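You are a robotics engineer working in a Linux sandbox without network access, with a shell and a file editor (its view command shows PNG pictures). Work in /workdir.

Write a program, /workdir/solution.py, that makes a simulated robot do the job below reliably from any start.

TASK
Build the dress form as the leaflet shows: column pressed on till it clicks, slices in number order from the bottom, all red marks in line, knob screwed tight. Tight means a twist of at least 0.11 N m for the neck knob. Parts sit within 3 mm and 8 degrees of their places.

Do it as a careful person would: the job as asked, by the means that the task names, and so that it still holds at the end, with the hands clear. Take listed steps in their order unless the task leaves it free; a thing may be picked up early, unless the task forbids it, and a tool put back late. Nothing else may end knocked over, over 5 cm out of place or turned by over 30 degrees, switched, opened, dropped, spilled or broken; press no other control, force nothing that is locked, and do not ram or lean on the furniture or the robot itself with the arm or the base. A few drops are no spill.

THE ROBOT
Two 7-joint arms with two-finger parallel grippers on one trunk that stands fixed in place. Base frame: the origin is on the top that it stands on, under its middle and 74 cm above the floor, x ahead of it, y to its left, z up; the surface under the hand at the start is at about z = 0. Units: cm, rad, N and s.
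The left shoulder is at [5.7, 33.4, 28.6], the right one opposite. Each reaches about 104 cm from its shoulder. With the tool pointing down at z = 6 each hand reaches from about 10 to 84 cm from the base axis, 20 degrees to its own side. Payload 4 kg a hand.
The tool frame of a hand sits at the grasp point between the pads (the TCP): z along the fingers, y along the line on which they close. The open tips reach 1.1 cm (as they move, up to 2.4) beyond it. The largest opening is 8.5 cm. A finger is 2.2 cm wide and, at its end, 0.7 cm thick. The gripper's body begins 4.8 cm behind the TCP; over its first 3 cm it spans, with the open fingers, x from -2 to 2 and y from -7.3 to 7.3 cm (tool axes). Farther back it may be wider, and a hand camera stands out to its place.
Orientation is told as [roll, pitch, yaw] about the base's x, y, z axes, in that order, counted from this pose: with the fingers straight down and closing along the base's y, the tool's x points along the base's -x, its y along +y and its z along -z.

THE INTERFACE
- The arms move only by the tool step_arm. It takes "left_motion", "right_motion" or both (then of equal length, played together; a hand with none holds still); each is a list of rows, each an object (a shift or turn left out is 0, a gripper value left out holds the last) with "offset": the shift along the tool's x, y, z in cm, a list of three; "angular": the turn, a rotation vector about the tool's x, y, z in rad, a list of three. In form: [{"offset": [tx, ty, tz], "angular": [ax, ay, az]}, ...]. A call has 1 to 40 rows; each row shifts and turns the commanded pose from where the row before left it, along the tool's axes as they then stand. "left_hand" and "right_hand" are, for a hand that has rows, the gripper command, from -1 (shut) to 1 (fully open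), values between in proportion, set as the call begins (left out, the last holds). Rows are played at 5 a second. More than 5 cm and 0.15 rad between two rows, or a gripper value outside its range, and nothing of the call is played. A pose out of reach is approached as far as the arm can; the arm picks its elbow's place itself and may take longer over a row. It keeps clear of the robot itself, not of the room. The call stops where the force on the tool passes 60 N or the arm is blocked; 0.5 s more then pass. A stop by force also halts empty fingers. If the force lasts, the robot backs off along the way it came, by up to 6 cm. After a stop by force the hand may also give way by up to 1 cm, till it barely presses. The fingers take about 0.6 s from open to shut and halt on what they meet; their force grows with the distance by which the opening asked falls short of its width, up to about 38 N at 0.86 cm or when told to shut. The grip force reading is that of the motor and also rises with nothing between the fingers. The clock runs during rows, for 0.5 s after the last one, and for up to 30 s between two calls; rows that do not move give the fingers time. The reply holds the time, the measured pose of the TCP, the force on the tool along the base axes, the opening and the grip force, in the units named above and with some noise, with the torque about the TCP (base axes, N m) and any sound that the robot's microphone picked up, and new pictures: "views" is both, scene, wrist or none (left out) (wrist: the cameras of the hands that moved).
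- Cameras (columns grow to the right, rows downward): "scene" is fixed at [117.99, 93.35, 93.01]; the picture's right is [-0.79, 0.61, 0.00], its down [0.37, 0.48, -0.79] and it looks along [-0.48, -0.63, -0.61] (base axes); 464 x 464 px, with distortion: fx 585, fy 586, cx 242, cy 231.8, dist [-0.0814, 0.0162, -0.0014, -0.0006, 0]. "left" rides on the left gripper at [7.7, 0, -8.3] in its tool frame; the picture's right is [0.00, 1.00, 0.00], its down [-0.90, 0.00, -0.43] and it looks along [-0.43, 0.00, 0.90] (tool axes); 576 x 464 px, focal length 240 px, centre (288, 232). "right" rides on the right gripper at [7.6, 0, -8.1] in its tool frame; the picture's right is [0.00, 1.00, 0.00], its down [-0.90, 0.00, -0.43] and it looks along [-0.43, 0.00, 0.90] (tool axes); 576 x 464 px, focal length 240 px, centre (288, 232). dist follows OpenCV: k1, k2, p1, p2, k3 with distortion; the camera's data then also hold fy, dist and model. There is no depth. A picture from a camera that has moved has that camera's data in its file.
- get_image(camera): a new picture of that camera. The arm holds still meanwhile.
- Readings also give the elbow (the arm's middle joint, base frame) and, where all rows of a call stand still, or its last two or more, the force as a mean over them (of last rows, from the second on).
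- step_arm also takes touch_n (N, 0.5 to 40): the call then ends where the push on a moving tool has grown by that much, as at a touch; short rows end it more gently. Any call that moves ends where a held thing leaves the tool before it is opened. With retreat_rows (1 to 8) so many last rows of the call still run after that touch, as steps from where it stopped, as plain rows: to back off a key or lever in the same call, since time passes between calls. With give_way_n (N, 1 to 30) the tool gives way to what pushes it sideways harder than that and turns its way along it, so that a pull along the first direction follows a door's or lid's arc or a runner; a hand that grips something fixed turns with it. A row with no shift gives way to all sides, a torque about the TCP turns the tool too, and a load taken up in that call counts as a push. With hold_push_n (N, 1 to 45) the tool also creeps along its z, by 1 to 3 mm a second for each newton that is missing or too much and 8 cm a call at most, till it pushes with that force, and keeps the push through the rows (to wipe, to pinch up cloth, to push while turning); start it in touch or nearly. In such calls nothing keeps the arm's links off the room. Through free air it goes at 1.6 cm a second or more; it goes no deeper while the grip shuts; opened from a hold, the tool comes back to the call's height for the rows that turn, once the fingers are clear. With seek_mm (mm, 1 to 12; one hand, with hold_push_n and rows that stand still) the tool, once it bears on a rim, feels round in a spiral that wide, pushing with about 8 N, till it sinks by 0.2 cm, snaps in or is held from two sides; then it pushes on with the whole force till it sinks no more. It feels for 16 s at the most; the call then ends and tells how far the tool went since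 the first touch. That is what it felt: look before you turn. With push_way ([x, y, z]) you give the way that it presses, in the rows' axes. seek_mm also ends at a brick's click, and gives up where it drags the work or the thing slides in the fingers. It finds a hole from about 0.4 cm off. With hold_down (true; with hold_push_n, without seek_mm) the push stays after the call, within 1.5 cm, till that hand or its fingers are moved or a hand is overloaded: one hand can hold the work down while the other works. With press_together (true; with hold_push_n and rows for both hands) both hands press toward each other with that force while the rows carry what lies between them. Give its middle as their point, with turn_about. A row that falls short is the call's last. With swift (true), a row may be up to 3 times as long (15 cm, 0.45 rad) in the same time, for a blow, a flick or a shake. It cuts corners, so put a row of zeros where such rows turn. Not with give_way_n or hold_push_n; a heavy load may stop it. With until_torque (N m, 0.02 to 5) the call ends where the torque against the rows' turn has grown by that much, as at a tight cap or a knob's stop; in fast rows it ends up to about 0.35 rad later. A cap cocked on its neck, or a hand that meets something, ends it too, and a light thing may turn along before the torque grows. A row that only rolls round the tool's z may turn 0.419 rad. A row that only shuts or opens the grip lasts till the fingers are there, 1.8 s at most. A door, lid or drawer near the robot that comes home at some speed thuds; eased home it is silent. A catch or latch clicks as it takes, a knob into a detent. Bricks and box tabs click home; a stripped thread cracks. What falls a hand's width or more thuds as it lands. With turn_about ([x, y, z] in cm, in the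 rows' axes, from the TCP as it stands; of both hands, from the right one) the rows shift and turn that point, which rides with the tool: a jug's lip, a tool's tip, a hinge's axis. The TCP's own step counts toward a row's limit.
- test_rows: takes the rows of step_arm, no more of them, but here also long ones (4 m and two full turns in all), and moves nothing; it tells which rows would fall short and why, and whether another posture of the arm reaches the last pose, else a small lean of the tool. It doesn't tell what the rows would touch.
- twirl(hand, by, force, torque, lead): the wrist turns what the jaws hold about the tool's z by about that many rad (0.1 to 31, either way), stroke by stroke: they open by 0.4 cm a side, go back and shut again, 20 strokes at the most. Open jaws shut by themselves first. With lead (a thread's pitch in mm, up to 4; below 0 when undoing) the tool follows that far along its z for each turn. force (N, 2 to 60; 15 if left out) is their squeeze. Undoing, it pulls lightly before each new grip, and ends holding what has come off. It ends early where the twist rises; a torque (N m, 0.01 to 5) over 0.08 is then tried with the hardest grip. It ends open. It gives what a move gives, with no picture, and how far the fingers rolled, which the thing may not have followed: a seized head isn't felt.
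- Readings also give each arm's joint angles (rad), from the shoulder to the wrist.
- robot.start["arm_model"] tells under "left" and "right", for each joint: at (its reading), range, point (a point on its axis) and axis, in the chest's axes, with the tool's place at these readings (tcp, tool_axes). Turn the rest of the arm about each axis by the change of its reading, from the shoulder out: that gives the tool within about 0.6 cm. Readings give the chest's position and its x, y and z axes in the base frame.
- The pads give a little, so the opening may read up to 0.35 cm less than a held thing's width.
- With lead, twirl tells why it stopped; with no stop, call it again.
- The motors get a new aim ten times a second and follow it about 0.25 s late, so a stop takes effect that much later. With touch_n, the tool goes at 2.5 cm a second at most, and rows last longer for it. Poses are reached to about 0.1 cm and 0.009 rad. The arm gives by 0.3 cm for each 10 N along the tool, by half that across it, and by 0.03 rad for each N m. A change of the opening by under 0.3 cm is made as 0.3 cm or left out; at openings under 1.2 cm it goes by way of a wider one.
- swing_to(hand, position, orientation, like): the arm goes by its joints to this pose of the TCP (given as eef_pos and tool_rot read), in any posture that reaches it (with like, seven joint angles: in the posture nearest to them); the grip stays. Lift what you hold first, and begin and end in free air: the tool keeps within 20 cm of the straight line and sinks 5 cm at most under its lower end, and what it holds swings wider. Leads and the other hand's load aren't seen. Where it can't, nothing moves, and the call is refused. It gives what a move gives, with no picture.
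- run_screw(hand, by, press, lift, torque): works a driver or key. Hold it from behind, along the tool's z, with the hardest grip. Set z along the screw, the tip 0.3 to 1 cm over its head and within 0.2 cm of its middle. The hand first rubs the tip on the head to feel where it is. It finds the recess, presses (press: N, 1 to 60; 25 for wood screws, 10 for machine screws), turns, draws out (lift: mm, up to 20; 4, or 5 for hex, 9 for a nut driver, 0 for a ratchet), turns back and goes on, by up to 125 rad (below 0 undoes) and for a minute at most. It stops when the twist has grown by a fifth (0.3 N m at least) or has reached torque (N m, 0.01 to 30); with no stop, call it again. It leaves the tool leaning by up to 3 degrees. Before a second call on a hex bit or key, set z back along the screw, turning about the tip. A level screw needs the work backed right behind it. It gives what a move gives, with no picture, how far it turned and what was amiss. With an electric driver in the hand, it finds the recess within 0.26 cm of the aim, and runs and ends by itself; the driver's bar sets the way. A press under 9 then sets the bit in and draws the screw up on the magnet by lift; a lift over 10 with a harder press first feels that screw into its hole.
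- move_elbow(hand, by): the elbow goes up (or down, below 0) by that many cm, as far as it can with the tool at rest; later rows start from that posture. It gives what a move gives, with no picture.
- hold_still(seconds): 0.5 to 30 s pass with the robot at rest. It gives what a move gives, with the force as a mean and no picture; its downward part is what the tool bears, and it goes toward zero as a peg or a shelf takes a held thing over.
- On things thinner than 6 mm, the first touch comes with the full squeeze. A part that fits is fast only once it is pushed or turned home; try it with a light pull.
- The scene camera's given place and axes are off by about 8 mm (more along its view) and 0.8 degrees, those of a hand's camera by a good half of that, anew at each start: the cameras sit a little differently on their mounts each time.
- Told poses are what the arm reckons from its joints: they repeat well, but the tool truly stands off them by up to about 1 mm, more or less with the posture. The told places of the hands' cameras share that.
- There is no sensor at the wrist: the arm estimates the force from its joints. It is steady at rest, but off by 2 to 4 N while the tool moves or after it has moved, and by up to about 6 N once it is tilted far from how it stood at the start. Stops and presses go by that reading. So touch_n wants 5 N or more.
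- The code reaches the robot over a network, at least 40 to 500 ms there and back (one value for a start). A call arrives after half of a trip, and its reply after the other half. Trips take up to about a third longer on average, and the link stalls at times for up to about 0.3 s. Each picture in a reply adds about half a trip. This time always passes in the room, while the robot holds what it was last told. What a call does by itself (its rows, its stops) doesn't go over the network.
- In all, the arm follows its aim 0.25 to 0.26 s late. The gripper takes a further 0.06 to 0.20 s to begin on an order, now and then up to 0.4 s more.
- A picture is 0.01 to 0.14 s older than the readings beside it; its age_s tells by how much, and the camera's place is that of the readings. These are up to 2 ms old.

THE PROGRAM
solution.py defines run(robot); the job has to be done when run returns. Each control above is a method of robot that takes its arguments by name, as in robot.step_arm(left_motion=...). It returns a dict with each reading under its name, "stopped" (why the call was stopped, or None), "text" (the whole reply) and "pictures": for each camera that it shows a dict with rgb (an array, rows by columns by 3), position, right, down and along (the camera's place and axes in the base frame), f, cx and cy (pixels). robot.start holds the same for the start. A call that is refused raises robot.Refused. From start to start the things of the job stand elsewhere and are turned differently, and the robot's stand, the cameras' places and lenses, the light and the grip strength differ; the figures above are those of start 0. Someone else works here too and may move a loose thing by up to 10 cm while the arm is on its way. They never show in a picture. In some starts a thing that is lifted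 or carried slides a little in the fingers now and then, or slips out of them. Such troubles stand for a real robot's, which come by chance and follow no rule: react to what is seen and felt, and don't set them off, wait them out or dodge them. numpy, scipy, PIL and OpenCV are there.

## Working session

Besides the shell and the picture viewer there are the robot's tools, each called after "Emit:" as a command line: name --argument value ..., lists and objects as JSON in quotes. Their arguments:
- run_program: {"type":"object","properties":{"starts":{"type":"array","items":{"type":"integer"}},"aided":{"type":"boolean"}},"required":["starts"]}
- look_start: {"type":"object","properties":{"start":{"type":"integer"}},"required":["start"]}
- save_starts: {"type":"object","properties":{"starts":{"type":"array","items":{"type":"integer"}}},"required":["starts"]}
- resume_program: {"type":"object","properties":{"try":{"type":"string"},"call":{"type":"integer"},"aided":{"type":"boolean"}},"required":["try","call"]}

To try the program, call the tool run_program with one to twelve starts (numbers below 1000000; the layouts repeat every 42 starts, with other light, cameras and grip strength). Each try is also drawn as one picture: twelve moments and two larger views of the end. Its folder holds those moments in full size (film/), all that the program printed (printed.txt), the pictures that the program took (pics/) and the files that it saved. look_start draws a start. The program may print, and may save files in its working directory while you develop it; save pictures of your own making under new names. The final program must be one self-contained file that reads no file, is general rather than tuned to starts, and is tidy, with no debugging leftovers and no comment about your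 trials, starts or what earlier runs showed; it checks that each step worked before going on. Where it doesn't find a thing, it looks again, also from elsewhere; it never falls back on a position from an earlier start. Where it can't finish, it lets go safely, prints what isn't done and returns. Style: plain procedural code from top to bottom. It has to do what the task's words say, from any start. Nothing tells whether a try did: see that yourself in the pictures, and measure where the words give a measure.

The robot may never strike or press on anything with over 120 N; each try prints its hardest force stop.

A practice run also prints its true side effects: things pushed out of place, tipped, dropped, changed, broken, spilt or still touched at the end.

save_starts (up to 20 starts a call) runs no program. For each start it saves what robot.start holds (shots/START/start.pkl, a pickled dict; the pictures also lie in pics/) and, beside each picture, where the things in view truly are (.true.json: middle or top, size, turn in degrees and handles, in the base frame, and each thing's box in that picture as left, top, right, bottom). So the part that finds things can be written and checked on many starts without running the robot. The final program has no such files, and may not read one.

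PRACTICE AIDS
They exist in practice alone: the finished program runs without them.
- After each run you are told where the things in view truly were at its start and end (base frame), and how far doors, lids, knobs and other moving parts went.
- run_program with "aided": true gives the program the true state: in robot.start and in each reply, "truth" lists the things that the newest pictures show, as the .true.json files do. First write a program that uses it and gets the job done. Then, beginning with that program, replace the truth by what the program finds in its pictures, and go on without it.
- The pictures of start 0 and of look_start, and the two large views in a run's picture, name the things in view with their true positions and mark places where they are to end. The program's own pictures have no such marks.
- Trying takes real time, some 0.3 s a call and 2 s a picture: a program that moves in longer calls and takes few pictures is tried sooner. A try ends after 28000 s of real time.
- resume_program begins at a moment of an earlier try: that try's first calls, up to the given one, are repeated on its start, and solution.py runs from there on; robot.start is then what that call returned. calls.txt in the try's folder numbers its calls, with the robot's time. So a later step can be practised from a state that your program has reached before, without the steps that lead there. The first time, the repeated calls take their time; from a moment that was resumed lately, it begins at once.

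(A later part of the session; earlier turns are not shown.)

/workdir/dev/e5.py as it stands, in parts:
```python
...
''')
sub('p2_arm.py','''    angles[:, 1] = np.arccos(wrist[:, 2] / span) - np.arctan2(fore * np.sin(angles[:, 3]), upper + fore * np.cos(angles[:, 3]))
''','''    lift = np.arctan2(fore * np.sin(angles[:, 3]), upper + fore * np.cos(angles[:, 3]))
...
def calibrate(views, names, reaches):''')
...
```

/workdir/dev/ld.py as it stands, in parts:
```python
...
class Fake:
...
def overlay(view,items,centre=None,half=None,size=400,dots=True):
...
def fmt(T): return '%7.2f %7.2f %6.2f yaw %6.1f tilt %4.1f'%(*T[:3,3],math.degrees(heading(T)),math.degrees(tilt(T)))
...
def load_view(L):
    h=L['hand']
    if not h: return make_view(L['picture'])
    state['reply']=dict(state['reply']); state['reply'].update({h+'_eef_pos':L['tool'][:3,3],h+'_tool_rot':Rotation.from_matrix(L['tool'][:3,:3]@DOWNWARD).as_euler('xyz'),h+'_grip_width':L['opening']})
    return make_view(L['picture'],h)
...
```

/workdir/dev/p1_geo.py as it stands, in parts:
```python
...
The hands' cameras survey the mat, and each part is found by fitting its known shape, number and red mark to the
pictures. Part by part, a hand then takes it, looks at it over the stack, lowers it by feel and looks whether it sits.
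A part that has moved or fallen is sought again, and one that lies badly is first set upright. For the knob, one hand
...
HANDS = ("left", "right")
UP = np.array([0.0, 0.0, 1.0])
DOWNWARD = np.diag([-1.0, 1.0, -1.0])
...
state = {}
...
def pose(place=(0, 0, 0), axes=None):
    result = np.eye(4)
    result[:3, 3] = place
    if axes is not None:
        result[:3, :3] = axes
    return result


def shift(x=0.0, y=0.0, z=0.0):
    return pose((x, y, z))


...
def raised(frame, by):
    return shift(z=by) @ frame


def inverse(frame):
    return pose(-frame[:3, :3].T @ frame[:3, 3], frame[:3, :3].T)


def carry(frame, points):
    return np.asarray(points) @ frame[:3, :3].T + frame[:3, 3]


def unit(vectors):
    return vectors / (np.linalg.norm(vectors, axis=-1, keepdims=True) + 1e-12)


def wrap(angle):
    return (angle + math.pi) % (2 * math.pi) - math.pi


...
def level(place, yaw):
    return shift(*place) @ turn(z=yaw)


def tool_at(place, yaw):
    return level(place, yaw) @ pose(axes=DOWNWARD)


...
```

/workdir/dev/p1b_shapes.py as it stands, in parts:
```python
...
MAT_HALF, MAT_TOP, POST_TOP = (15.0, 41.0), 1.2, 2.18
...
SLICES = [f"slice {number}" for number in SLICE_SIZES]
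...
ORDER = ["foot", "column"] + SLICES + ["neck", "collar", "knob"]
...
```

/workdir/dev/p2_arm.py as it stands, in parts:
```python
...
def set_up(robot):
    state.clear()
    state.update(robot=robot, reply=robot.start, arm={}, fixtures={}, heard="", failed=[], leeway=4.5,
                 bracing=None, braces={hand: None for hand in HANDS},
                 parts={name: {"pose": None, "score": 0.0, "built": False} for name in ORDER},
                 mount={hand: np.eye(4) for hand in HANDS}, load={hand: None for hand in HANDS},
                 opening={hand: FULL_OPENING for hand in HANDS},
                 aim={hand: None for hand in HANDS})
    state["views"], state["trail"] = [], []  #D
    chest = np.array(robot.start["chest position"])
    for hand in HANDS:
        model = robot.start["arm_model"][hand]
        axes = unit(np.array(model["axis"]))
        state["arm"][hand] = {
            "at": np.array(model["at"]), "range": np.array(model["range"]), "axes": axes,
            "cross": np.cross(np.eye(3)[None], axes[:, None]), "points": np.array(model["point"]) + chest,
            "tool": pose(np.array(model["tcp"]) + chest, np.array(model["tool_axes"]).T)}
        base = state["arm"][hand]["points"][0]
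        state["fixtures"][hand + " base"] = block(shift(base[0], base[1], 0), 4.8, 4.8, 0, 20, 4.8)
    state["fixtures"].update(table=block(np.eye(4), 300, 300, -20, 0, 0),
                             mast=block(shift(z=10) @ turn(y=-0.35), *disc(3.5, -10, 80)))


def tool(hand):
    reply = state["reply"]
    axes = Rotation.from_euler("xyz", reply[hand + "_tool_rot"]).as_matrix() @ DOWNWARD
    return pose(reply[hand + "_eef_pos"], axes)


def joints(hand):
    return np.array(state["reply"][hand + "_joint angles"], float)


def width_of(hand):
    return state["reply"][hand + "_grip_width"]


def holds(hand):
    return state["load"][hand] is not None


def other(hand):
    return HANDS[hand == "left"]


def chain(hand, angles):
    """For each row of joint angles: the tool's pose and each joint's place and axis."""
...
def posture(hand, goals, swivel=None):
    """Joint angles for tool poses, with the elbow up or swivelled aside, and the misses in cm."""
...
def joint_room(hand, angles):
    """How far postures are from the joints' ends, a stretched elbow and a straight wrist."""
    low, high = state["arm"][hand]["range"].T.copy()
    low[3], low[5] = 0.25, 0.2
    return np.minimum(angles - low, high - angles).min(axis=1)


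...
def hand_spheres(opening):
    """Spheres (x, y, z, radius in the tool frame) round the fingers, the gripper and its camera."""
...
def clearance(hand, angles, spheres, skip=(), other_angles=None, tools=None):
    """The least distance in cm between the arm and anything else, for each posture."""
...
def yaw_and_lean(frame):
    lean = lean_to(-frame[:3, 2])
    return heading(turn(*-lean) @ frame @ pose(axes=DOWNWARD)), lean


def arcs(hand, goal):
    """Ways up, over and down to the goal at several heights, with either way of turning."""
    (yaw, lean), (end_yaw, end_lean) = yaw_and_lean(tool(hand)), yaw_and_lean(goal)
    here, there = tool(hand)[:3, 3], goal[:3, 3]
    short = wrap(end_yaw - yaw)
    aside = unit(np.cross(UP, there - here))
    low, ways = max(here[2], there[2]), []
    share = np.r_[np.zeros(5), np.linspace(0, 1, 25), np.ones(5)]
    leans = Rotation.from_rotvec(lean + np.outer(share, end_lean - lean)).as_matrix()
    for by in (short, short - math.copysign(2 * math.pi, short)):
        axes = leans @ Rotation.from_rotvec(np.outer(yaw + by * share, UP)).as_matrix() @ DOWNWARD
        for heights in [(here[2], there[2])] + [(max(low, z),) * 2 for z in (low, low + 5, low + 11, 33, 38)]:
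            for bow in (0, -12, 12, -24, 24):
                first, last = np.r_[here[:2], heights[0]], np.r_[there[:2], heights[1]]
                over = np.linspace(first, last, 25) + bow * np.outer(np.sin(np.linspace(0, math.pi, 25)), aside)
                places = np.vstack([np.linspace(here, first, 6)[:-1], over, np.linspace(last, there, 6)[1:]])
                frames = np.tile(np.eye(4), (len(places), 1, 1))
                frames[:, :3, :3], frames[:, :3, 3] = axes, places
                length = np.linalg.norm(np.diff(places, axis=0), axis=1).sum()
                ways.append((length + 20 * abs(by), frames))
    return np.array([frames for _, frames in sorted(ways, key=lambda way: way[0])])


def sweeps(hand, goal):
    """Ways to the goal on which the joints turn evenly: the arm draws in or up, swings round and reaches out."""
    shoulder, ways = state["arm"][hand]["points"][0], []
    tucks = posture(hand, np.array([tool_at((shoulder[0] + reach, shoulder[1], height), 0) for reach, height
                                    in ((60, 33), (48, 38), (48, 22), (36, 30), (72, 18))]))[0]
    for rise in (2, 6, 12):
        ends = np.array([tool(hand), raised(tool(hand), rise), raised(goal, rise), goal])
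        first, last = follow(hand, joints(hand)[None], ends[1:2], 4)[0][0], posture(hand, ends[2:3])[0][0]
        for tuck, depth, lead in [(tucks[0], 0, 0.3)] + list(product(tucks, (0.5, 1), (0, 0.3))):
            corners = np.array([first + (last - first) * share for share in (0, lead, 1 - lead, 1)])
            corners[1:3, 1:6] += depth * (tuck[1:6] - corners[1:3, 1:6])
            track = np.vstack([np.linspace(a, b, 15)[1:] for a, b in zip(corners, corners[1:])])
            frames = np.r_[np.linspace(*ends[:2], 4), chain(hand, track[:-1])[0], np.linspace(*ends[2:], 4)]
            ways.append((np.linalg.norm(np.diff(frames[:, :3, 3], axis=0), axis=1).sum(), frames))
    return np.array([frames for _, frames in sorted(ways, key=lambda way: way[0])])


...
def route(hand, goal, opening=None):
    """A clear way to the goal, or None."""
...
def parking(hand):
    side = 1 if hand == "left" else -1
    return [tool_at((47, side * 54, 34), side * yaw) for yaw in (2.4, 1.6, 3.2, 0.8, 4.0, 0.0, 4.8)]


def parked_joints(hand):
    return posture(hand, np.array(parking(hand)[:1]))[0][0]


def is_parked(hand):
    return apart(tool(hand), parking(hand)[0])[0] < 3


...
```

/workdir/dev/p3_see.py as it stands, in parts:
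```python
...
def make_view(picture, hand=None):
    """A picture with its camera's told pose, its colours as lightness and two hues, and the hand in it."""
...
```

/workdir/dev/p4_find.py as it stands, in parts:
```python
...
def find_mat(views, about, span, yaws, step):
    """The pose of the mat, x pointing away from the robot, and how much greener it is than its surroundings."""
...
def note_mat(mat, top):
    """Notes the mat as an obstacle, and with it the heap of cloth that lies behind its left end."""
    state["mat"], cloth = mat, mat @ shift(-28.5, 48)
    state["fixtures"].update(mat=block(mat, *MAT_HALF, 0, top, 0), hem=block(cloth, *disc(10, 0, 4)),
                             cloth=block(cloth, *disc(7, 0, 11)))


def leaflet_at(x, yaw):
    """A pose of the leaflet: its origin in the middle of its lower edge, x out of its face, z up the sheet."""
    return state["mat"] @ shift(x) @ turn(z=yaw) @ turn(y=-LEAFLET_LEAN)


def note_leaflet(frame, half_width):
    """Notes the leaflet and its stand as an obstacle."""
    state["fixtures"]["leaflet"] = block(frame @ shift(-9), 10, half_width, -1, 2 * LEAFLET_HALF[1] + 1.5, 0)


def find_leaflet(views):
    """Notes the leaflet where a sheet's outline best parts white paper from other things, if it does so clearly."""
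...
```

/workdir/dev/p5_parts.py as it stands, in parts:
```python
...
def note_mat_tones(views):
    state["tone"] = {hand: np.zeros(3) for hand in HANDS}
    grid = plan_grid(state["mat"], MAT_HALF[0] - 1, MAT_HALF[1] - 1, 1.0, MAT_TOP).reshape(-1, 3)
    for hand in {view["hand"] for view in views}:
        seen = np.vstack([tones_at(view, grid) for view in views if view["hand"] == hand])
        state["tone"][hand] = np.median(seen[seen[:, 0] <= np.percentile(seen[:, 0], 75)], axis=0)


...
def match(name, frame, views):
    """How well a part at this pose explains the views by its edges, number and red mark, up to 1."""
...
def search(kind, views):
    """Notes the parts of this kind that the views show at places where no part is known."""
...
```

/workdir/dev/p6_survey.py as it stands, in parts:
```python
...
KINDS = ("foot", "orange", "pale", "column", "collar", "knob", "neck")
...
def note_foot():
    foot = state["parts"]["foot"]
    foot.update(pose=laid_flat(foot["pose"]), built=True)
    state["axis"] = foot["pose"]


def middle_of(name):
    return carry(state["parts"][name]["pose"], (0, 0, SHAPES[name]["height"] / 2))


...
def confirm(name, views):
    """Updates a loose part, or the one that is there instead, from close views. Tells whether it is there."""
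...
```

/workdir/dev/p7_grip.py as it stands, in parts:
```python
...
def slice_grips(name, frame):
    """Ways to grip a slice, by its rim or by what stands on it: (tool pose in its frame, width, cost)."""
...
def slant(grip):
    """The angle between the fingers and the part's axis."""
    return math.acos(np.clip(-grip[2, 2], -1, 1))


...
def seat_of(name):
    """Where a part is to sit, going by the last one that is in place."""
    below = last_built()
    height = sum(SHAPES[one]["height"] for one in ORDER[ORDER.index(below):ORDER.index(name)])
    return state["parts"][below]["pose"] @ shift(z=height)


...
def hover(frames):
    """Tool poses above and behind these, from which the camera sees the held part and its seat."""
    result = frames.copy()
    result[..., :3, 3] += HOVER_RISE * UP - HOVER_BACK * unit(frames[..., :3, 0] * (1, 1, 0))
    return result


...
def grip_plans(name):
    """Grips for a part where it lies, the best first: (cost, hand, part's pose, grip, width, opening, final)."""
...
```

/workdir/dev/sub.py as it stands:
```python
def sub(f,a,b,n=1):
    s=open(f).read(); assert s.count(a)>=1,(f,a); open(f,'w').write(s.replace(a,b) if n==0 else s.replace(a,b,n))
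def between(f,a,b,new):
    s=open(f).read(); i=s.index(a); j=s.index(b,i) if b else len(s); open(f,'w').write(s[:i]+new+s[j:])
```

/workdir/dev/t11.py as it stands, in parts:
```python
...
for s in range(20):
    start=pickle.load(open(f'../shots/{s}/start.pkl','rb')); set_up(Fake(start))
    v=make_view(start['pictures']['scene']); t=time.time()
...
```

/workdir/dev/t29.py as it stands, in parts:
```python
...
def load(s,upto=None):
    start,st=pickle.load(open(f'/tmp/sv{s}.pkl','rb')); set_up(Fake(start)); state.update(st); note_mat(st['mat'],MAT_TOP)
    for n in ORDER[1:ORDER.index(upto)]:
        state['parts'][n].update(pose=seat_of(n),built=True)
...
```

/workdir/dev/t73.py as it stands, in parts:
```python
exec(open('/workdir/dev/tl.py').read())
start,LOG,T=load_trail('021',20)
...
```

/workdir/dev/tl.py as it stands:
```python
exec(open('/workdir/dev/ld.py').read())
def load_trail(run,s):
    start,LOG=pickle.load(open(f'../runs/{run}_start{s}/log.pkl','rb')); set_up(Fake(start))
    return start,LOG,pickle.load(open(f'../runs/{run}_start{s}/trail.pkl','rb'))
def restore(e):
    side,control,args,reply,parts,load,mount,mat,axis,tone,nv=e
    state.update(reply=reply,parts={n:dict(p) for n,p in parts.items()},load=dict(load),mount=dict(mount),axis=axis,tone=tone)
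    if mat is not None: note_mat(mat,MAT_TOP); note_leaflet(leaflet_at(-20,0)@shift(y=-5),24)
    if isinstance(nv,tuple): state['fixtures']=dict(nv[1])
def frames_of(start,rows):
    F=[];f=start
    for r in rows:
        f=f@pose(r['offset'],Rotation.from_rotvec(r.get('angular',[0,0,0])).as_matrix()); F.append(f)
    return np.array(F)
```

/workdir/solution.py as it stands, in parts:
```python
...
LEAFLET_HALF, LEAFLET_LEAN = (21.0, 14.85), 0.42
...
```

View /tmp/m.png

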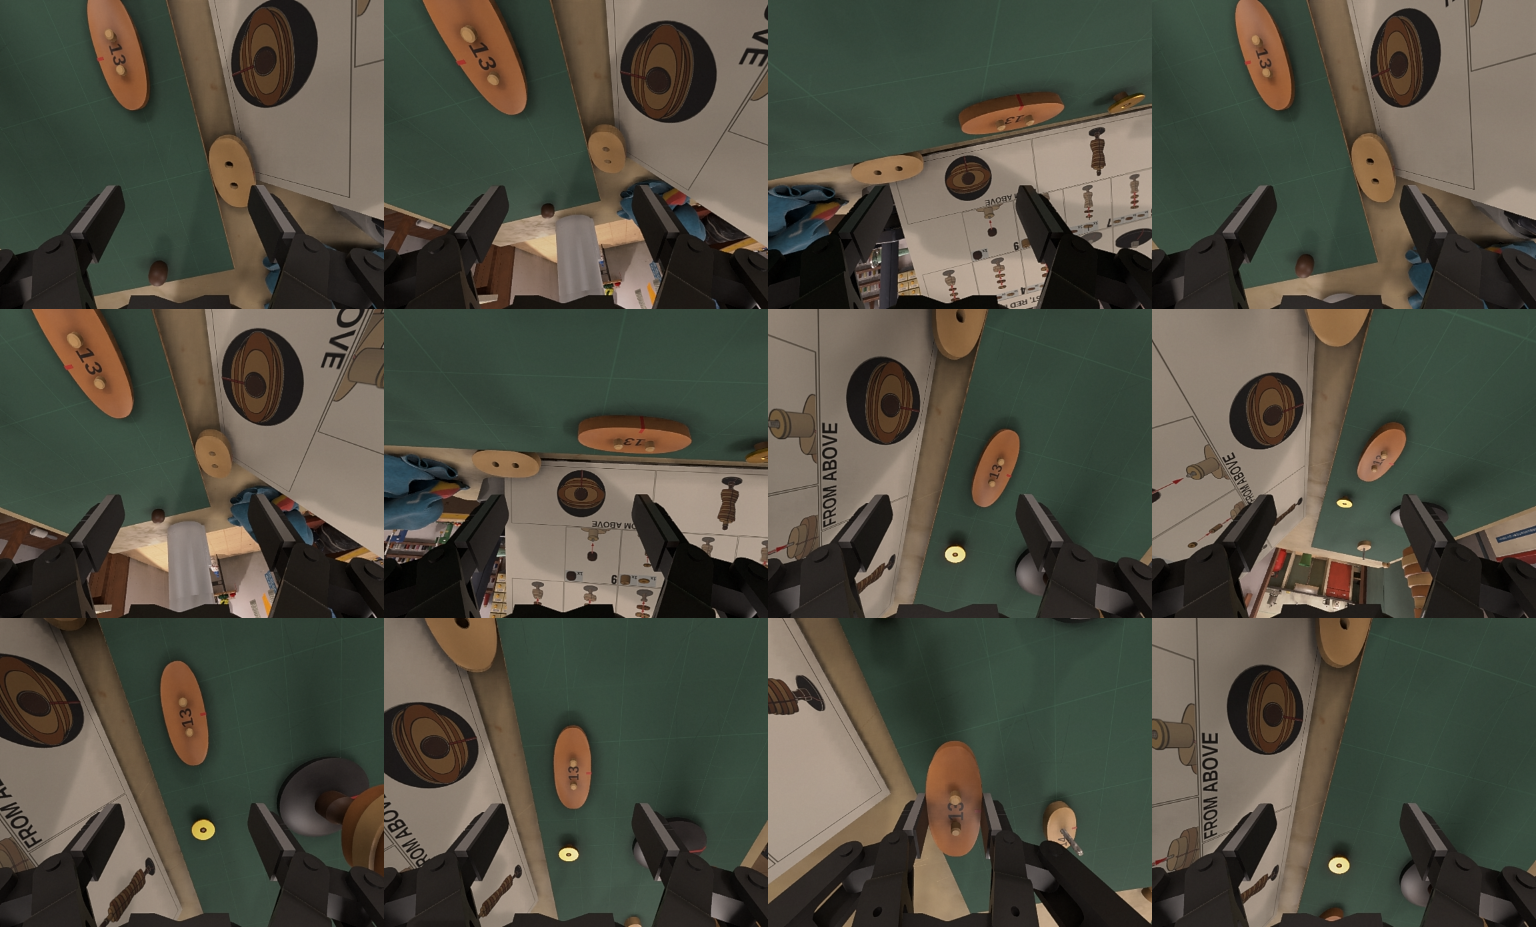

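View /tmp/m2.png

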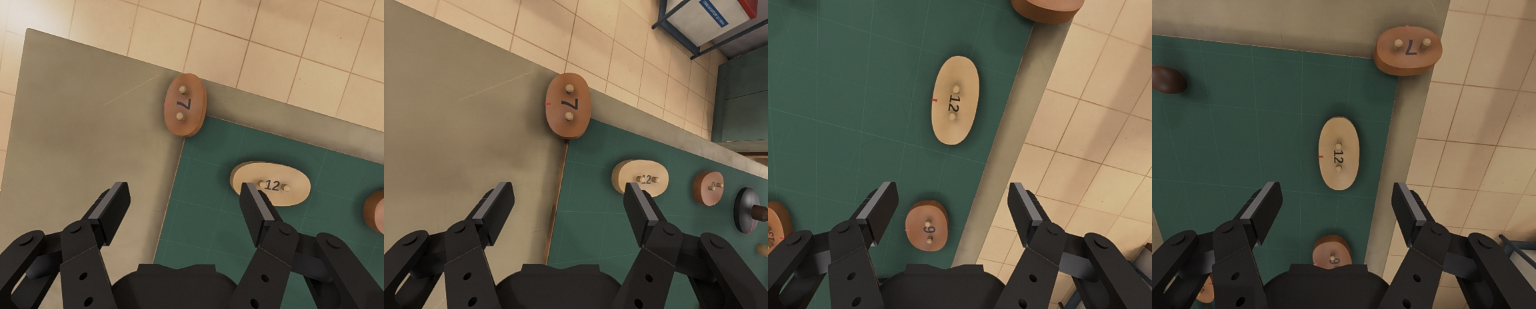

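Emit:
save_starts --starts '[31,37]'

```text
shots/31: start.pkl, pics/000_scene.true.json, pics/000_right.true.json, pics/000_left.true.json
shots/37: start.pkl, pics/000_scene.true.json, pics/000_right.true.json, pics/000_left.true.json
```

```bash
cd /workdir/dev; cat > pl.py <<'E'
exec(open('/workdir/dev/tl.py').read())
def load_pics(run,s):
    start=pickle.load(open(f'../shots/{s}/start.pkl','rb')); set_up(Fake(start))
    off={h:inverse(tool(h))@make_view(start['pictures'][h],h)['told'] for h in HANDS}
    L={}
    for f in sorted(glob.glob(f'../runs/{run}_start{s}/pics/*.png')):
        k,h=os.path.basename(f)[:-4].split('_'); 
        if int(k)==0: continue
        p=json.load(open(f[:-4]+'.json')); p['rgb']=cv2.imread(f)[...,::-1].copy()
        if h=='scene': L[int(k)]={'picture':p,'hand':None}; continue
        axes=Rotation.from_matrix(np.c_[p["right"],p["down"],p["along"]]).as_matrix()
        L[int(k)]={'picture':p,'hand':h,'tool':pose(p['position'],axes)@inverse(off[h]),'opening':8.53}
    return start,L
def offline_survey(start,L):
    ks=sorted(L); sc=[make_view(start['pictures']['scene'])]+[load_view(L[k]) for k in ks if not L[k]['hand']]
    mat,_=find_mat(sc,shift(50),40,np.arange(-1.57,1.57,0.05),1.0); note_mat(find_mat(sc,mat,3,np.arange(-0.05,0.051,0.01),0.3)[0],7)
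    note_leaflet(leaflet_at(-18,0),LEAFLET_HALF[0]+11)
    views=[load_view(L[k]) for k in ks if L[k]['hand']][:12]
    note_mat(find_mat(views,state["mat"],4,np.arange(-0.05,0.051,0.01),0.3)[0],MAT_TOP); note_mat_tones(views)
    calibrate(views,[],(1.0,1.0,0.6,0.3,0.2,0.1)); find_leaflet(views); search("foot",views); calibrate(views,["foot"],(0.5,0.3,0.2,0.1,0.05))
    for kind in KINDS: search(kind,views)
    calibrate(views,["foot"]+SLICES,(0.2,0.1,0.05,0.05)); note_foot()
def build_to(name):
    for n in ORDER[1:ORDER.index(name)]: state['parts'][n].update(pose=seat_of(n),built=True,score=0.9)
def parked():
    state['reply']=dict(state['reply'])
    for h in HANDS:
        f=parking(h)[0]; state['reply'].update({h+'_eef_pos':f[:3,3],h+'_tool_rot':Rotation.from_matrix(f[:3,:3]@DOWNWARD).as_euler('xyz'),h+'_joint angles':parked_joints(h),h+'_grip_width':8.53})
def save_state(f): pickle.dump({k:v for k,v in state.items() if k not in('robot','trail','views')},open(f,'wb'))
def load_state(f,s): set_up(Fake(pickle.load(open(f'../shots/{s}/start.pkl','rb')))); state.update(pickle.load(open(f,'rb')))
E
cat > t74.py <<'E'
exec(open('/workdir/dev/pl.py').read())
for s,n,ks in ((31,'slice 7',(225,227)),(37,'slice 12',(361,363,365))):
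    start,L=load_pics('023',s); offline_survey(start,L); build_to(n)
    print(s,fmt(state['mat']),n,state['parts'][n]['score'],None if state['parts'][n]['pose'] is None else fmt(state['parts'][n]['pose']))
    V=[load_view(L[k]) for k in ks]
    if s==37:
        state['parts'][n]['score']=0; search('pale',V)
        print('search',state['parts'][n]['score'],fmt(state['parts'][n]['pose']))
        if state['parts'][n]['score']==0: state['parts'][n]['pose']=level((16.7,6.7,0),math.radians(137))
    print(confirm(n,V),state['parts'][n]['score'],fmt(state['parts'][n]['pose']),state['parts'][n]['pose'][:3,2], carry(inverse(state['mat']),middle_of(n)))
    cv2.imwrite(f'/tmp/o{s}.png',np.hstack([overlay(v,[(n,state['parts'][n]['pose'])],size=300) for v in V])[...,::-1])
    parked(); save_state(f'st{s}.pkl'); print(len(grip_plans(n)))
cv2.imwrite('/tmp/m.png',np.hstack([cv2.imread('/tmp/o31.png'),cv2.imread('/tmp/o37.png')]))
E
OMP_NUM_THREADS=1 python3 t74.py
```

```text
   0.0 leaflet 9.71 [[ -0.15 -19.72]
 [  0.99   7.42]]
31   46.62   -1.45   0.00 yaw  -45.0 tilt  0.0 slice 7 0.8434135690652167   86.61   17.08   0.94 yaw  143.3 tilt 26.2
True 0.8914696300397202   86.61   17.08   0.91 yaw  143.5 tilt 26.1 [0.315 0.306 0.898] [15.185 41.642  1.445]
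0
   0.0 leaflet 8.11 [[  0.  -18.6]
 [  1.    5.4]]
37   47.36    0.78   0.00 yaw   45.0 tilt  0.0 slice 12 0.8305770706998608   37.98   29.22   1.20 yaw  100.6 tilt  0.0
search 0.5419450990949345   16.90    7.03   2.01 yaw  -43.3 tilt 154.0
   0.0 confirm slice 12 slice 12 0.54 [16.90 7.03 2.01 yaw -43.3 tilt 154.0]
True 0.5419450990949345   16.90    7.03   2.01 yaw  -43.3 tilt 154.0 [-0.285 -0.334 -0.899] [-17.409  25.929   1.469]
0
```

View /tmp/m.png

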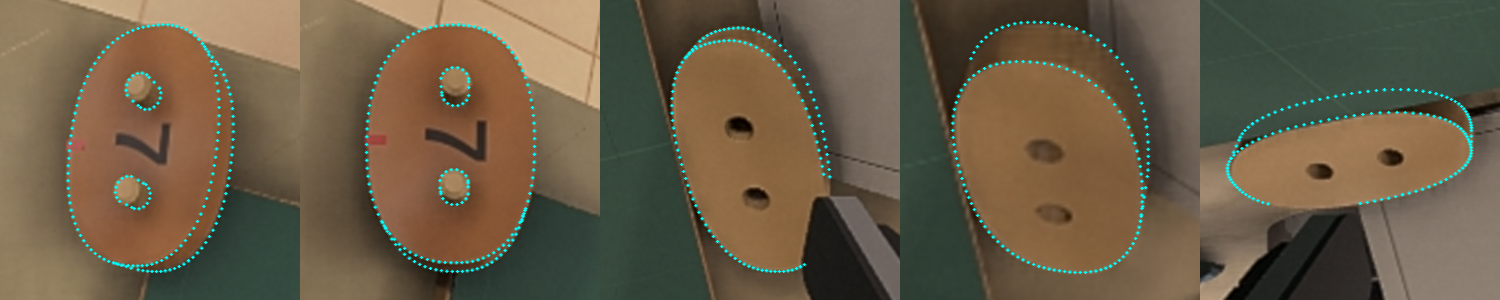

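```bash
cd /workdir/dev; cat > t75.py <<'E'
exec(open('/workdir/dev/pl.py').read())
start,L=load_pics('023',37)
for k in sorted(L):
    if 330<k<368:
        c=L[k]['picture']; p=np.array(c['position']); a=np.array(c['along'])
        print(k,L[k]['hand'],L[k]['tool'][:3,3].round(1),np.round(yaw_and_lean(L[k]['tool'])[0],2),'cam',p)
load_state('st31.pkl',31); n='slice 7'; f=state['parts'][n]['pose']; h='left'
G=[g for g in slice_grips(n,f)]
goals=np.array([f@g[0] for g in G]); a,miss=posture(h,goals); room=joint_room(h,a)
for k in np.argsort(miss)[:24]:
    sp=np.vstack([hand_spheres(G[k][1]),hand_spheres(G[k][1]+0.65)])
    a2,m2=posture(h,(goals[k]@shift(z=-6))[None])
    print('w %.2f slant %.2f world %.2f miss %.1f room %.2f elbow %.2f gap %.2f | appr miss %.1f room %.2f'%(G[k][1],slant(G[k][0]),slant(goals[k]),miss[k],room[k],a[k,3],clearance(h,a[k:k+1],sp,[n],None,goals[k:k+1])[0],m2[0],joint_room(h,a2)[0]))
E
OMP_NUM_THREADS=1 python3 t75.py; cd ../runs; for d in 023_start*; do echo -n "$d: "; grep -c hold_still $d/calls.txt; done
```

```text
331 right [ 59.2 -13.5   9.5] -1.04 cam [55.9  -7.97 18.87]
335 right [56.4 -8.4  9.6] 2.25 cam [ 61.87 -15.05  17.02]
341 right [43.5  8.2 27.1] 2.36 cam [49.66  2.17 34.43]
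348 right [43.5  8.3 27.1] 2.36 cam [49.68  2.25 34.49]
350 right [38.1 22.8  9.5] -1.57 cam [38.   29.24 18.8 ]
353 right [38.  29.1  9.8] -1.38 cam [36.53 36.65 18.12]
361 right [21.5  8.1  9.5] 2.1 cam [24.85  2.54 18.83]
363 right [24.7  5.  10.8] 2.11 cam [30.75 -3.38 15.46]
365 right [28.3  7.9  8.4] -2.45 cam [36.22 16.06  9.02]
367 right [20.7  7.6 10.6] 2.09 cam [23.97  2.02 19.91]
w 4.29 slant 0.80 world 0.82 miss 0.0 room 0.40 elbow 0.65 gap -0.20 | appr miss 0.0 room 0.54
w 4.29 slant 0.80 world 0.82 miss 0.0 room 0.39 elbow 0.64 gap -0.07 | appr miss 0.0 room 0.54
w 4.29 slant 0.80 world 0.82 miss 0.0 room 0.39 elbow 0.64 gap 0.07 | appr miss 0.0 room 0.54
w 4.29 slant 0.80 world 0.82 miss 0.0 room 0.40 elbow 0.65 gap -0.20 | appr miss 0.0 room 0.54
w 4.29 slant 0.80 world 0.82 miss 0.0 room 0.39 elbow 0.64 gap -0.07 | appr miss 0.0 room 0.54
w 4.29 slant 0.80 world 0.82 miss 0.0 room 0.39 elbow 0.64 gap 0.07 | appr miss 0.0 room 0.53
w 4.29 slant 0.55 world 0.63 miss 20.5 room -0.10 elbow 0.15 gap -5.29 | appr miss 40.7 room -0.10
w 4.29 slant 0.55 world 0.63 miss 20.7 room -0.10 elbow 0.15 gap -5.33 | appr miss 40.5 room -0.10
w 4.29 slant 0.55 world 0.63 miss 20.9 room -0.10 elbow 0.15 gap -5.43 | appr miss 40.0 room -0.10
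w 4.29 slant 0.55 world 0.63 miss 21.0 room -0.10 elbow 0.15 gap -5.48 | appr miss 39.8 room -0.10
w 4.29 slant 0.55 world 0.63 miss 21.3 room -0.10 elbow 0.15 gap -5.58 | appr miss 39.3 room -0.10
w 4.29 slant 0.55 world 0.63 miss 21.4 room -0.10 elbow 0.15 gap -5.63 | appr miss 39.1 room -0.10
w 3.29 slant 0.30 world 0.75 miss 76.1 room -1.61 elbow 2.80 gap -6.13 | appr miss 86.8 room -2.86
w 3.29 slant 0.30 world 0.75 miss 76.1 room -1.62 elbow 2.80 gap -6.19 | appr miss 86.9 room -2.87
w 6.28 slant 0.30 world 0.75 miss 79.0 room -1.29 elbow 2.80 gap -2.65 | appr miss 81.1 room -2.72
w 6.28 slant 0.30 world 0.75 miss 79.1 room -1.29 elbow 2.80 gap -2.62 | appr miss 81.0 room -2.71
w 6.28 slant 0.30 world 0.75 miss 80.1 room -1.26 elbow 2.80 gap -2.19 | appr miss 80.3 room -2.69
w 6.28 slant 0.30 world 0.75 miss 80.2 room -1.26 elbow 2.80 gap -2.16 | appr miss 80.1 room -2.68
w 6.28 slant 0.30 world 0.75 miss 81.3 room -1.22 elbow 2.80 gap -1.75 | appr miss 79.5 room -2.66
w 6.28 slant 0.30 world 0.75 miss 81.5 room -1.22 elbow 2.80 gap -1.72 | appr miss 79.3 room -2.65
w 6.28 slant 0.80 world 0.36 miss 92.0 room -0.69 elbow 0.15 gap -13.83 | appr miss 110.3 room -1.09
w 6.28 slant 0.80 world 0.36 miss 92.3 room -0.69 elbow 0.15 gap -14.00 | appr miss 110.6 room -1.10
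w 6.28 slant 0.80 world 0.36 miss 92.8 room -0.70 elbow 0.15 gap -14.23 | appr miss 111.3 room -3.33
w 6.28 slant 0.80 world 0.36 miss 93.1 room -0.71 elbow 0.15 gap -14.40 | appr miss 111.6 room -3.32
023_start30: 0
023_start31: 0
023_start32: 0
023_start33: 0
023_start34: 0
023_start35: 0
023_start36: 0
023_start37: 1
023_start38: 0
023_start39: 0
023_start40: 0
023_start41: 0
```

```bash
cd /workdir/dev; cat > t76.py <<'E'
exec(open('/workdir/dev/pl.py').read())
load_state('st37.pkl',37); n='slice 12'
state['parts'][n].update(pose=level((37.98,29.22,1.2),math.radians(100.6)),score=0.9)
def put(h,f,w=8.53):
    state['reply']=dict(state['reply']); state['reply'].update({h+'_eef_pos':f[:3,3],h+'_tool_rot':Rotation.from_matrix(f[:3,:3]@DOWNWARD).as_euler('xyz'),h+'_joint angles':posture(h,f[None])[0][0],h+'_grip_width':w})
put('right',tool_at((38.1,22.8,9.5),-1.57))
Ps=grip_plans(n)
for P in Ps[:9]: print('%.2f'%P[0],P[1],'slant %.2f w %.2f'%(slant(P[3]),P[4]),P[6],round(yaw_and_lean(P[2]@P[3])[0],2))
for h in HANDS:
    P=[P for P in Ps if P[1]==h][0]; parked(); keep=dict(state['parts'][n])
    put(h,raised(P[2]@P[3],7),P[4]); state['load'][h]=(n,inverse(P[3])); state['parts'][n]['pose']=None
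    way=route(h,hover(seat_of(n)@P[3]))
    print(h,P[0],joints(h).round(2)); print(carry(inverse(state['mat']),way[::3,:3,3]).round(0).tolist())
    state['load'][h]=None; state['parts'][n]=keep
E
OMP_NUM_THREADS=1 python3 t76.py; cat > t77.py <<'E'
exec(open('/workdir/dev/tl.py').read())
import re
rows=[]
for d in sorted(glob.glob('../runs/019_start*')+glob.glob('../runs/018_start*')+glob.glob('../runs/021_start*')):
    run_,s=re.match(r'.*/(\d+)_start(\d+)',d).groups()
    start,LOG,T=load_trail(run_,s); out=[]
    for e0,e in zip(T,T[1:]):
        h=e[0]
        if e[1]=='step_arm' and e[5][h] is not None and e[7] is not None:
            restore(e0); f0=tool(h); restore(e); F=np.r_[f0[None],frames_of(f0,e[2][h+'_motion'])]
            p=carry(inverse(state['mat']),F[:,:3,3]); L=np.linalg.norm(np.diff(p,axis=0),axis=1).sum()
            if L>9:
                b=(np.abs(p[:,:2])-MAT_HALF).max(axis=1); extra=b.max()-max(b[0],b[-1])
                rows.append((len(F),L,np.linalg.norm(p[-1]-p[0]),(b>-4).sum(),extra))
                if extra>2 and b.max()>-4: out.append('%s %s rows %d L %.0f out %.0f zmax %.0f'%(e[5][h][0],h,len(F),L,b.max(),p[:,2].max()))
    print(run_,s,out)
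R=np.array(rows); print(len(R),'rows',R[:,0].sum(),'rows near/over edge',R[:,3].sum(),'of these in detours',R[R[:,4]>2,3].sum(), 'rows in detours',R[R[:,4]>2,0].sum())
E
OMP_NUM_THREADS=1 python3 t77.py
```

```text
0.88 right slant 0.00 w 4.54 True -1.39
0.94 right slant 0.00 w 4.54 True -1.39
1.01 right slant 0.12 w 4.54 True -1.39
1.03 right slant 0.00 w 4.54 True -1.39
2.17 left slant 0.30 w 4.54 True 1.76
2.20 left slant 0.12 w 4.54 True 1.76
2.25 left slant 0.12 w 4.54 True 1.76
2.29 left slant 0.30 w 4.54 True 1.76
2.63 right slant 0.00 w 3.29 True -2.96
left 2.1740361901526954 [0.36 0.45 0.   2.09 0.36 0.79 0.74]
[[13.0, 27.0, 11.0], [13.0, 27.0, 11.0], [13.0, 26.0, 12.0], [12.0, 24.0, 14.0], [10.0, 21.0, 16.0], [9.0, 19.0, 18.0], [7.0, 17.0, 20.0], [6.0, 14.0, 23.0], [5.0, 12.0, 25.0], [3.0, 10.0, 27.0], [2.0, 8.0, 28.0], [2.0, 8.0, 28.0]]
right 0.8816703125513123 [ 1.09  1.17 -0.    0.51  0.    1.46  0.66]
[[13.0, 27.0, 11.0], [13.0, 27.0, 11.0], [10.0, 26.0, 11.0], [0.0, 25.0, 14.0], [-8.0, 22.0, 16.0], [-13.0, 19.0, 18.0], [-15.0, 15.0, 20.0], [-14.0, 10.0, 22.0], [-9.0, 4.0, 25.0], [-3.0, -3.0, 27.0], [3.0, -8.0, 28.0], [3.0, -8.0, 28.0]]
018 85 ['knob right rows 19 L 57 out 1 zmax 11']
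018 91 ['slice 7 left rows 20 L 45 out -0 zmax 22']
019 20 []
019 21 []
019 22 ['slice 8 left rows 22 L 49 out -0 zmax 24']
019 23 ['slice 10 left rows 16 L 45 out 0 zmax 26', 'slice 12 left rows 41 L 88 out 11 zmax 30', 'neck left rows 17 L 53 out -0 zmax 32']
019 24 ['slice 7 left rows 27 L 42 out -3 zmax 22', 'slice 10 left rows 28 L 55 out 0 zmax 26']
019 25 ['neck left rows 18 L 56 out -1 zmax 32']
019 26 ['slice 10 left rows 17 L 45 out 0 zmax 26', 'neck left rows 15 L 39 out 3 zmax 32']
019 27 ['neck right rows 15 L 42 out -0 zmax 32', 'knob right rows 33 L 56 out 2 zmax 16']
019 28 ['slice 7 left rows 17 L 42 out -4 zmax 22', 'slice 10 left rows 20 L 44 out -4 zmax 26', 'neck left rows 20 L 55 out 2 zmax 33', 'collar left rows 20 L 57 out 2 zmax 33']
019 29 ['slice 10 left rows 25 L 51 out -2 zmax 26', 'slice 14 left rows 15 L 46 out -2 zmax 31', 'knob left rows 41 L 61 out -2 zmax 25', 'knob left rows 41 L 90 out 12 zmax 30']
021 104 ['slice 10 left rows 27 L 49 out -1 zmax 26']
021 20 ['slice 10 left rows 27 L 49 out -1 zmax 26']
021 62 []
586 rows 7589.0 rows near/over edge 1160.0 of these in detours 232.0 rows in detours 624.0
```

```bash
cd /workdir/dev; mkdir -p old7; cp p*.py old7/; cat > t78.py <<'E'
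exec(open('/workdir/dev/tl.py').read())
import re
rows=[];t0=time.time()
for d in sorted(glob.glob('../runs/019_start*')+glob.glob('../runs/018_start*')+glob.glob('../runs/021_start20')):
    run_,s=re.match(r'.*/(\d+)_start(\d+)',d).groups()
    start,LOG,T=load_trail(run_,s); out=[]
    for e0,e in zip(T,T[1:]):
        h=e[0]
        if e[1]=='step_arm' and e[5][h] is not None and e[7] is not None and len(e[2][h+'_motion'])<40:
            restore(e); rep=e[3]; state['reply']=e0[3]; f0=tool(h); F=np.r_[f0[None],frames_of(f0,e[2][h+'_motion'])]
            if np.linalg.norm((F[-1]-F[0])[:2,3])>9:
                state['bracing']=other(h) if e[5][h][0]=='knob' and width_of(other(h))<7 and not is_parked(other(h)) else None
                w=route(h,F[-1])
                if w is None: out.append('NONE '+e[5][h][0]); continue
                p=carry(inverse(state['mat']),w[:,:3,3]); L=np.linalg.norm(np.diff(p,axis=0),axis=1)
                b=(np.abs(p[:,:2])-MAT_HALF).max(axis=1); extra=b.max()-max(b[0],b[-1])
                rows.append((L.sum(),(L*(b[1:]>-4)).sum(),extra>2 and b.max()>-4))
                if extra>2 and b.max()>-4: out.append('%s %s L %.0f out %.0f zmax %.0f'%(e[5][h][0],h,L.sum(),b.max(),p[:,2].max()))
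    print(run_,s,out)
R=np.array(rows); print(len(R),R.sum(0),time.time()-t0)
E
OMP_NUM_THREADS=1 python3 t78.py | grep -v sweep | tail -1; cat > e6.py <<'E'
from sub import *
between('p2_arm.py','def arcs(hand, goal):','def sweeps','''def shortest_first(hand, ways, surcharges=0):
    """Ways in the order of their length; with a part in hand, a stretch beside the mat counts fourfold."""
    places = np.array(ways)[..., :3, 3]
    steps = np.linalg.norm(np.diff(places, axis=1), axis=2)
    if holds(hand):
        beyond = (np.abs(carry(inverse(state["mat"]), places[:, 1:])[..., :2]) - MAT_HALF).max(axis=2)
        steps *= np.interp(beyond, (-8, 0), (1, 4))
    return np.array(ways)[np.argsort(steps.sum(axis=1) + surcharges, kind="stable")]


def arcs(hand, goal):
    """Ways up, over and down to the goal at several heights, with either way of turning."""
    (yaw, lean), (end_yaw, end_lean) = yaw_and_lean(tool(hand)), yaw_and_lean(goal)
    here, there = tool(hand)[:3, 3], goal[:3, 3]
    short, aside, low = wrap(end_yaw - yaw), unit(np.cross(UP, there - here)), max(here[2], there[2])
    share, bulge = np.r_[np.zeros(5), np.linspace(0, 1, 25), np.ones(5)], np.sin(np.linspace(0, math.pi, 25))
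    leans = Rotation.from_rotvec(lean + np.outer(share, end_lean - lean)).as_matrix()
    profiles = [(here[2], there[2], hump) for hump in (0, 7, 12)]
    profiles += [(max(low, z), max(low, z), 0) for z in (low, low + 5, low + 11, 33, 38)]
    ways, turning = [], []
    for by in (short, short - math.copysign(2 * math.pi, short)):
        axes = leans @ Rotation.from_rotvec(np.outer(yaw + by * share, UP)).as_matrix() @ DOWNWARD
        for (first_height, last_height, hump), bow in product(profiles, (0, -6, 6, -12, 12, -24, 24)):
            first, last = np.r_[here[:2], first_height], np.r_[there[:2], last_height]
            over = np.linspace(first, last, 25) + np.outer(bulge, bow * aside + hump * UP)
            frames = np.tile(np.eye(4), (len(share), 1, 1))
            frames[:, :3, :3] = axes
            frames[:, :3, 3] = np.vstack([np.linspace(here, first, 6)[:-1], over, np.linspace(last, there, 6)[1:]])
            ways.append(frames)
            turning.append(20 * abs(by))
    return shortest_first(hand, ways, turning)


''')
sub('p2_arm.py','''            frames = np.r_[np.linspace(*ends[:2], 4), chain(hand, track[:-1])[0], np.linspace(*ends[2:], 4)]
            ways.append((np.linalg.norm(np.diff(frames[:, :3, 3], axis=0), axis=1).sum(), frames))
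    return np.array([frames for _, frames in sorted(ways, key=lambda way: way[0])])
''','''            ways.append(np.r_[np.linspace(*ends[:2], 4), chain(hand, track[:-1])[0], np.linspace(*ends[2:], 4)])
    return shortest_first(hand, ways)
''')
E
python3 e6.py; OMP_NUM_THREADS=1 python3 t78.py | grep -v sweep;  OMP_NUM_THREADS=1 python3 t76.py | tail -4
```

```text
259 [8709.925 1889.074   18.   ] 24.266531944274902
018 85 []
018 91 []
019 20 []
019 21 []
019 22 []
019 23 ['slice 12 left L 64 out 2 zmax 23']
019 24 []
019 25 []
019 26 ['neck left L 34 out 1 zmax 16']
019 27 []
019 28 ['collar left L 57 out 2 zmax 33']
019 29 []
021 20 []
259 [8677.053 1048.673    3.   ] 33.9054114818573
left 2.1740361901526954 [0.36 0.45 0.   2.09 0.36 0.79 0.74]
[[13.0, 27.0, 11.0], [13.0, 27.0, 11.0], [12.0, 26.0, 12.0], [9.0, 25.0, 14.0], [6.0, 24.0, 16.0], [4.0, 22.0, 18.0], [2.0, 20.0, 20.0], [2.0, 17.0, 23.0], [2.0, 14.0, 25.0], [2.0, 10.0, 27.0], [2.0, 8.0, 28.0], [2.0, 8.0, 28.0]]
right 0.8816703125513123 [ 1.09  1.17 -0.    0.51  0.    1.46  0.66]
[[13.0, 27.0, 11.0], [13.0, 27.0, 11.0], [12.0, 26.0, 12.0], [9.0, 22.0, 17.0], [6.0, 18.0, 21.0], [3.0, 14.0, 25.0], [2.0, 10.0, 27.0], [1.0, 5.0, 28.0], [1.0, 0.0, 29.0], [2.0, -5.0, 29.0], [3.0, -8.0, 28.0], [3.0, -8.0, 28.0]]
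```

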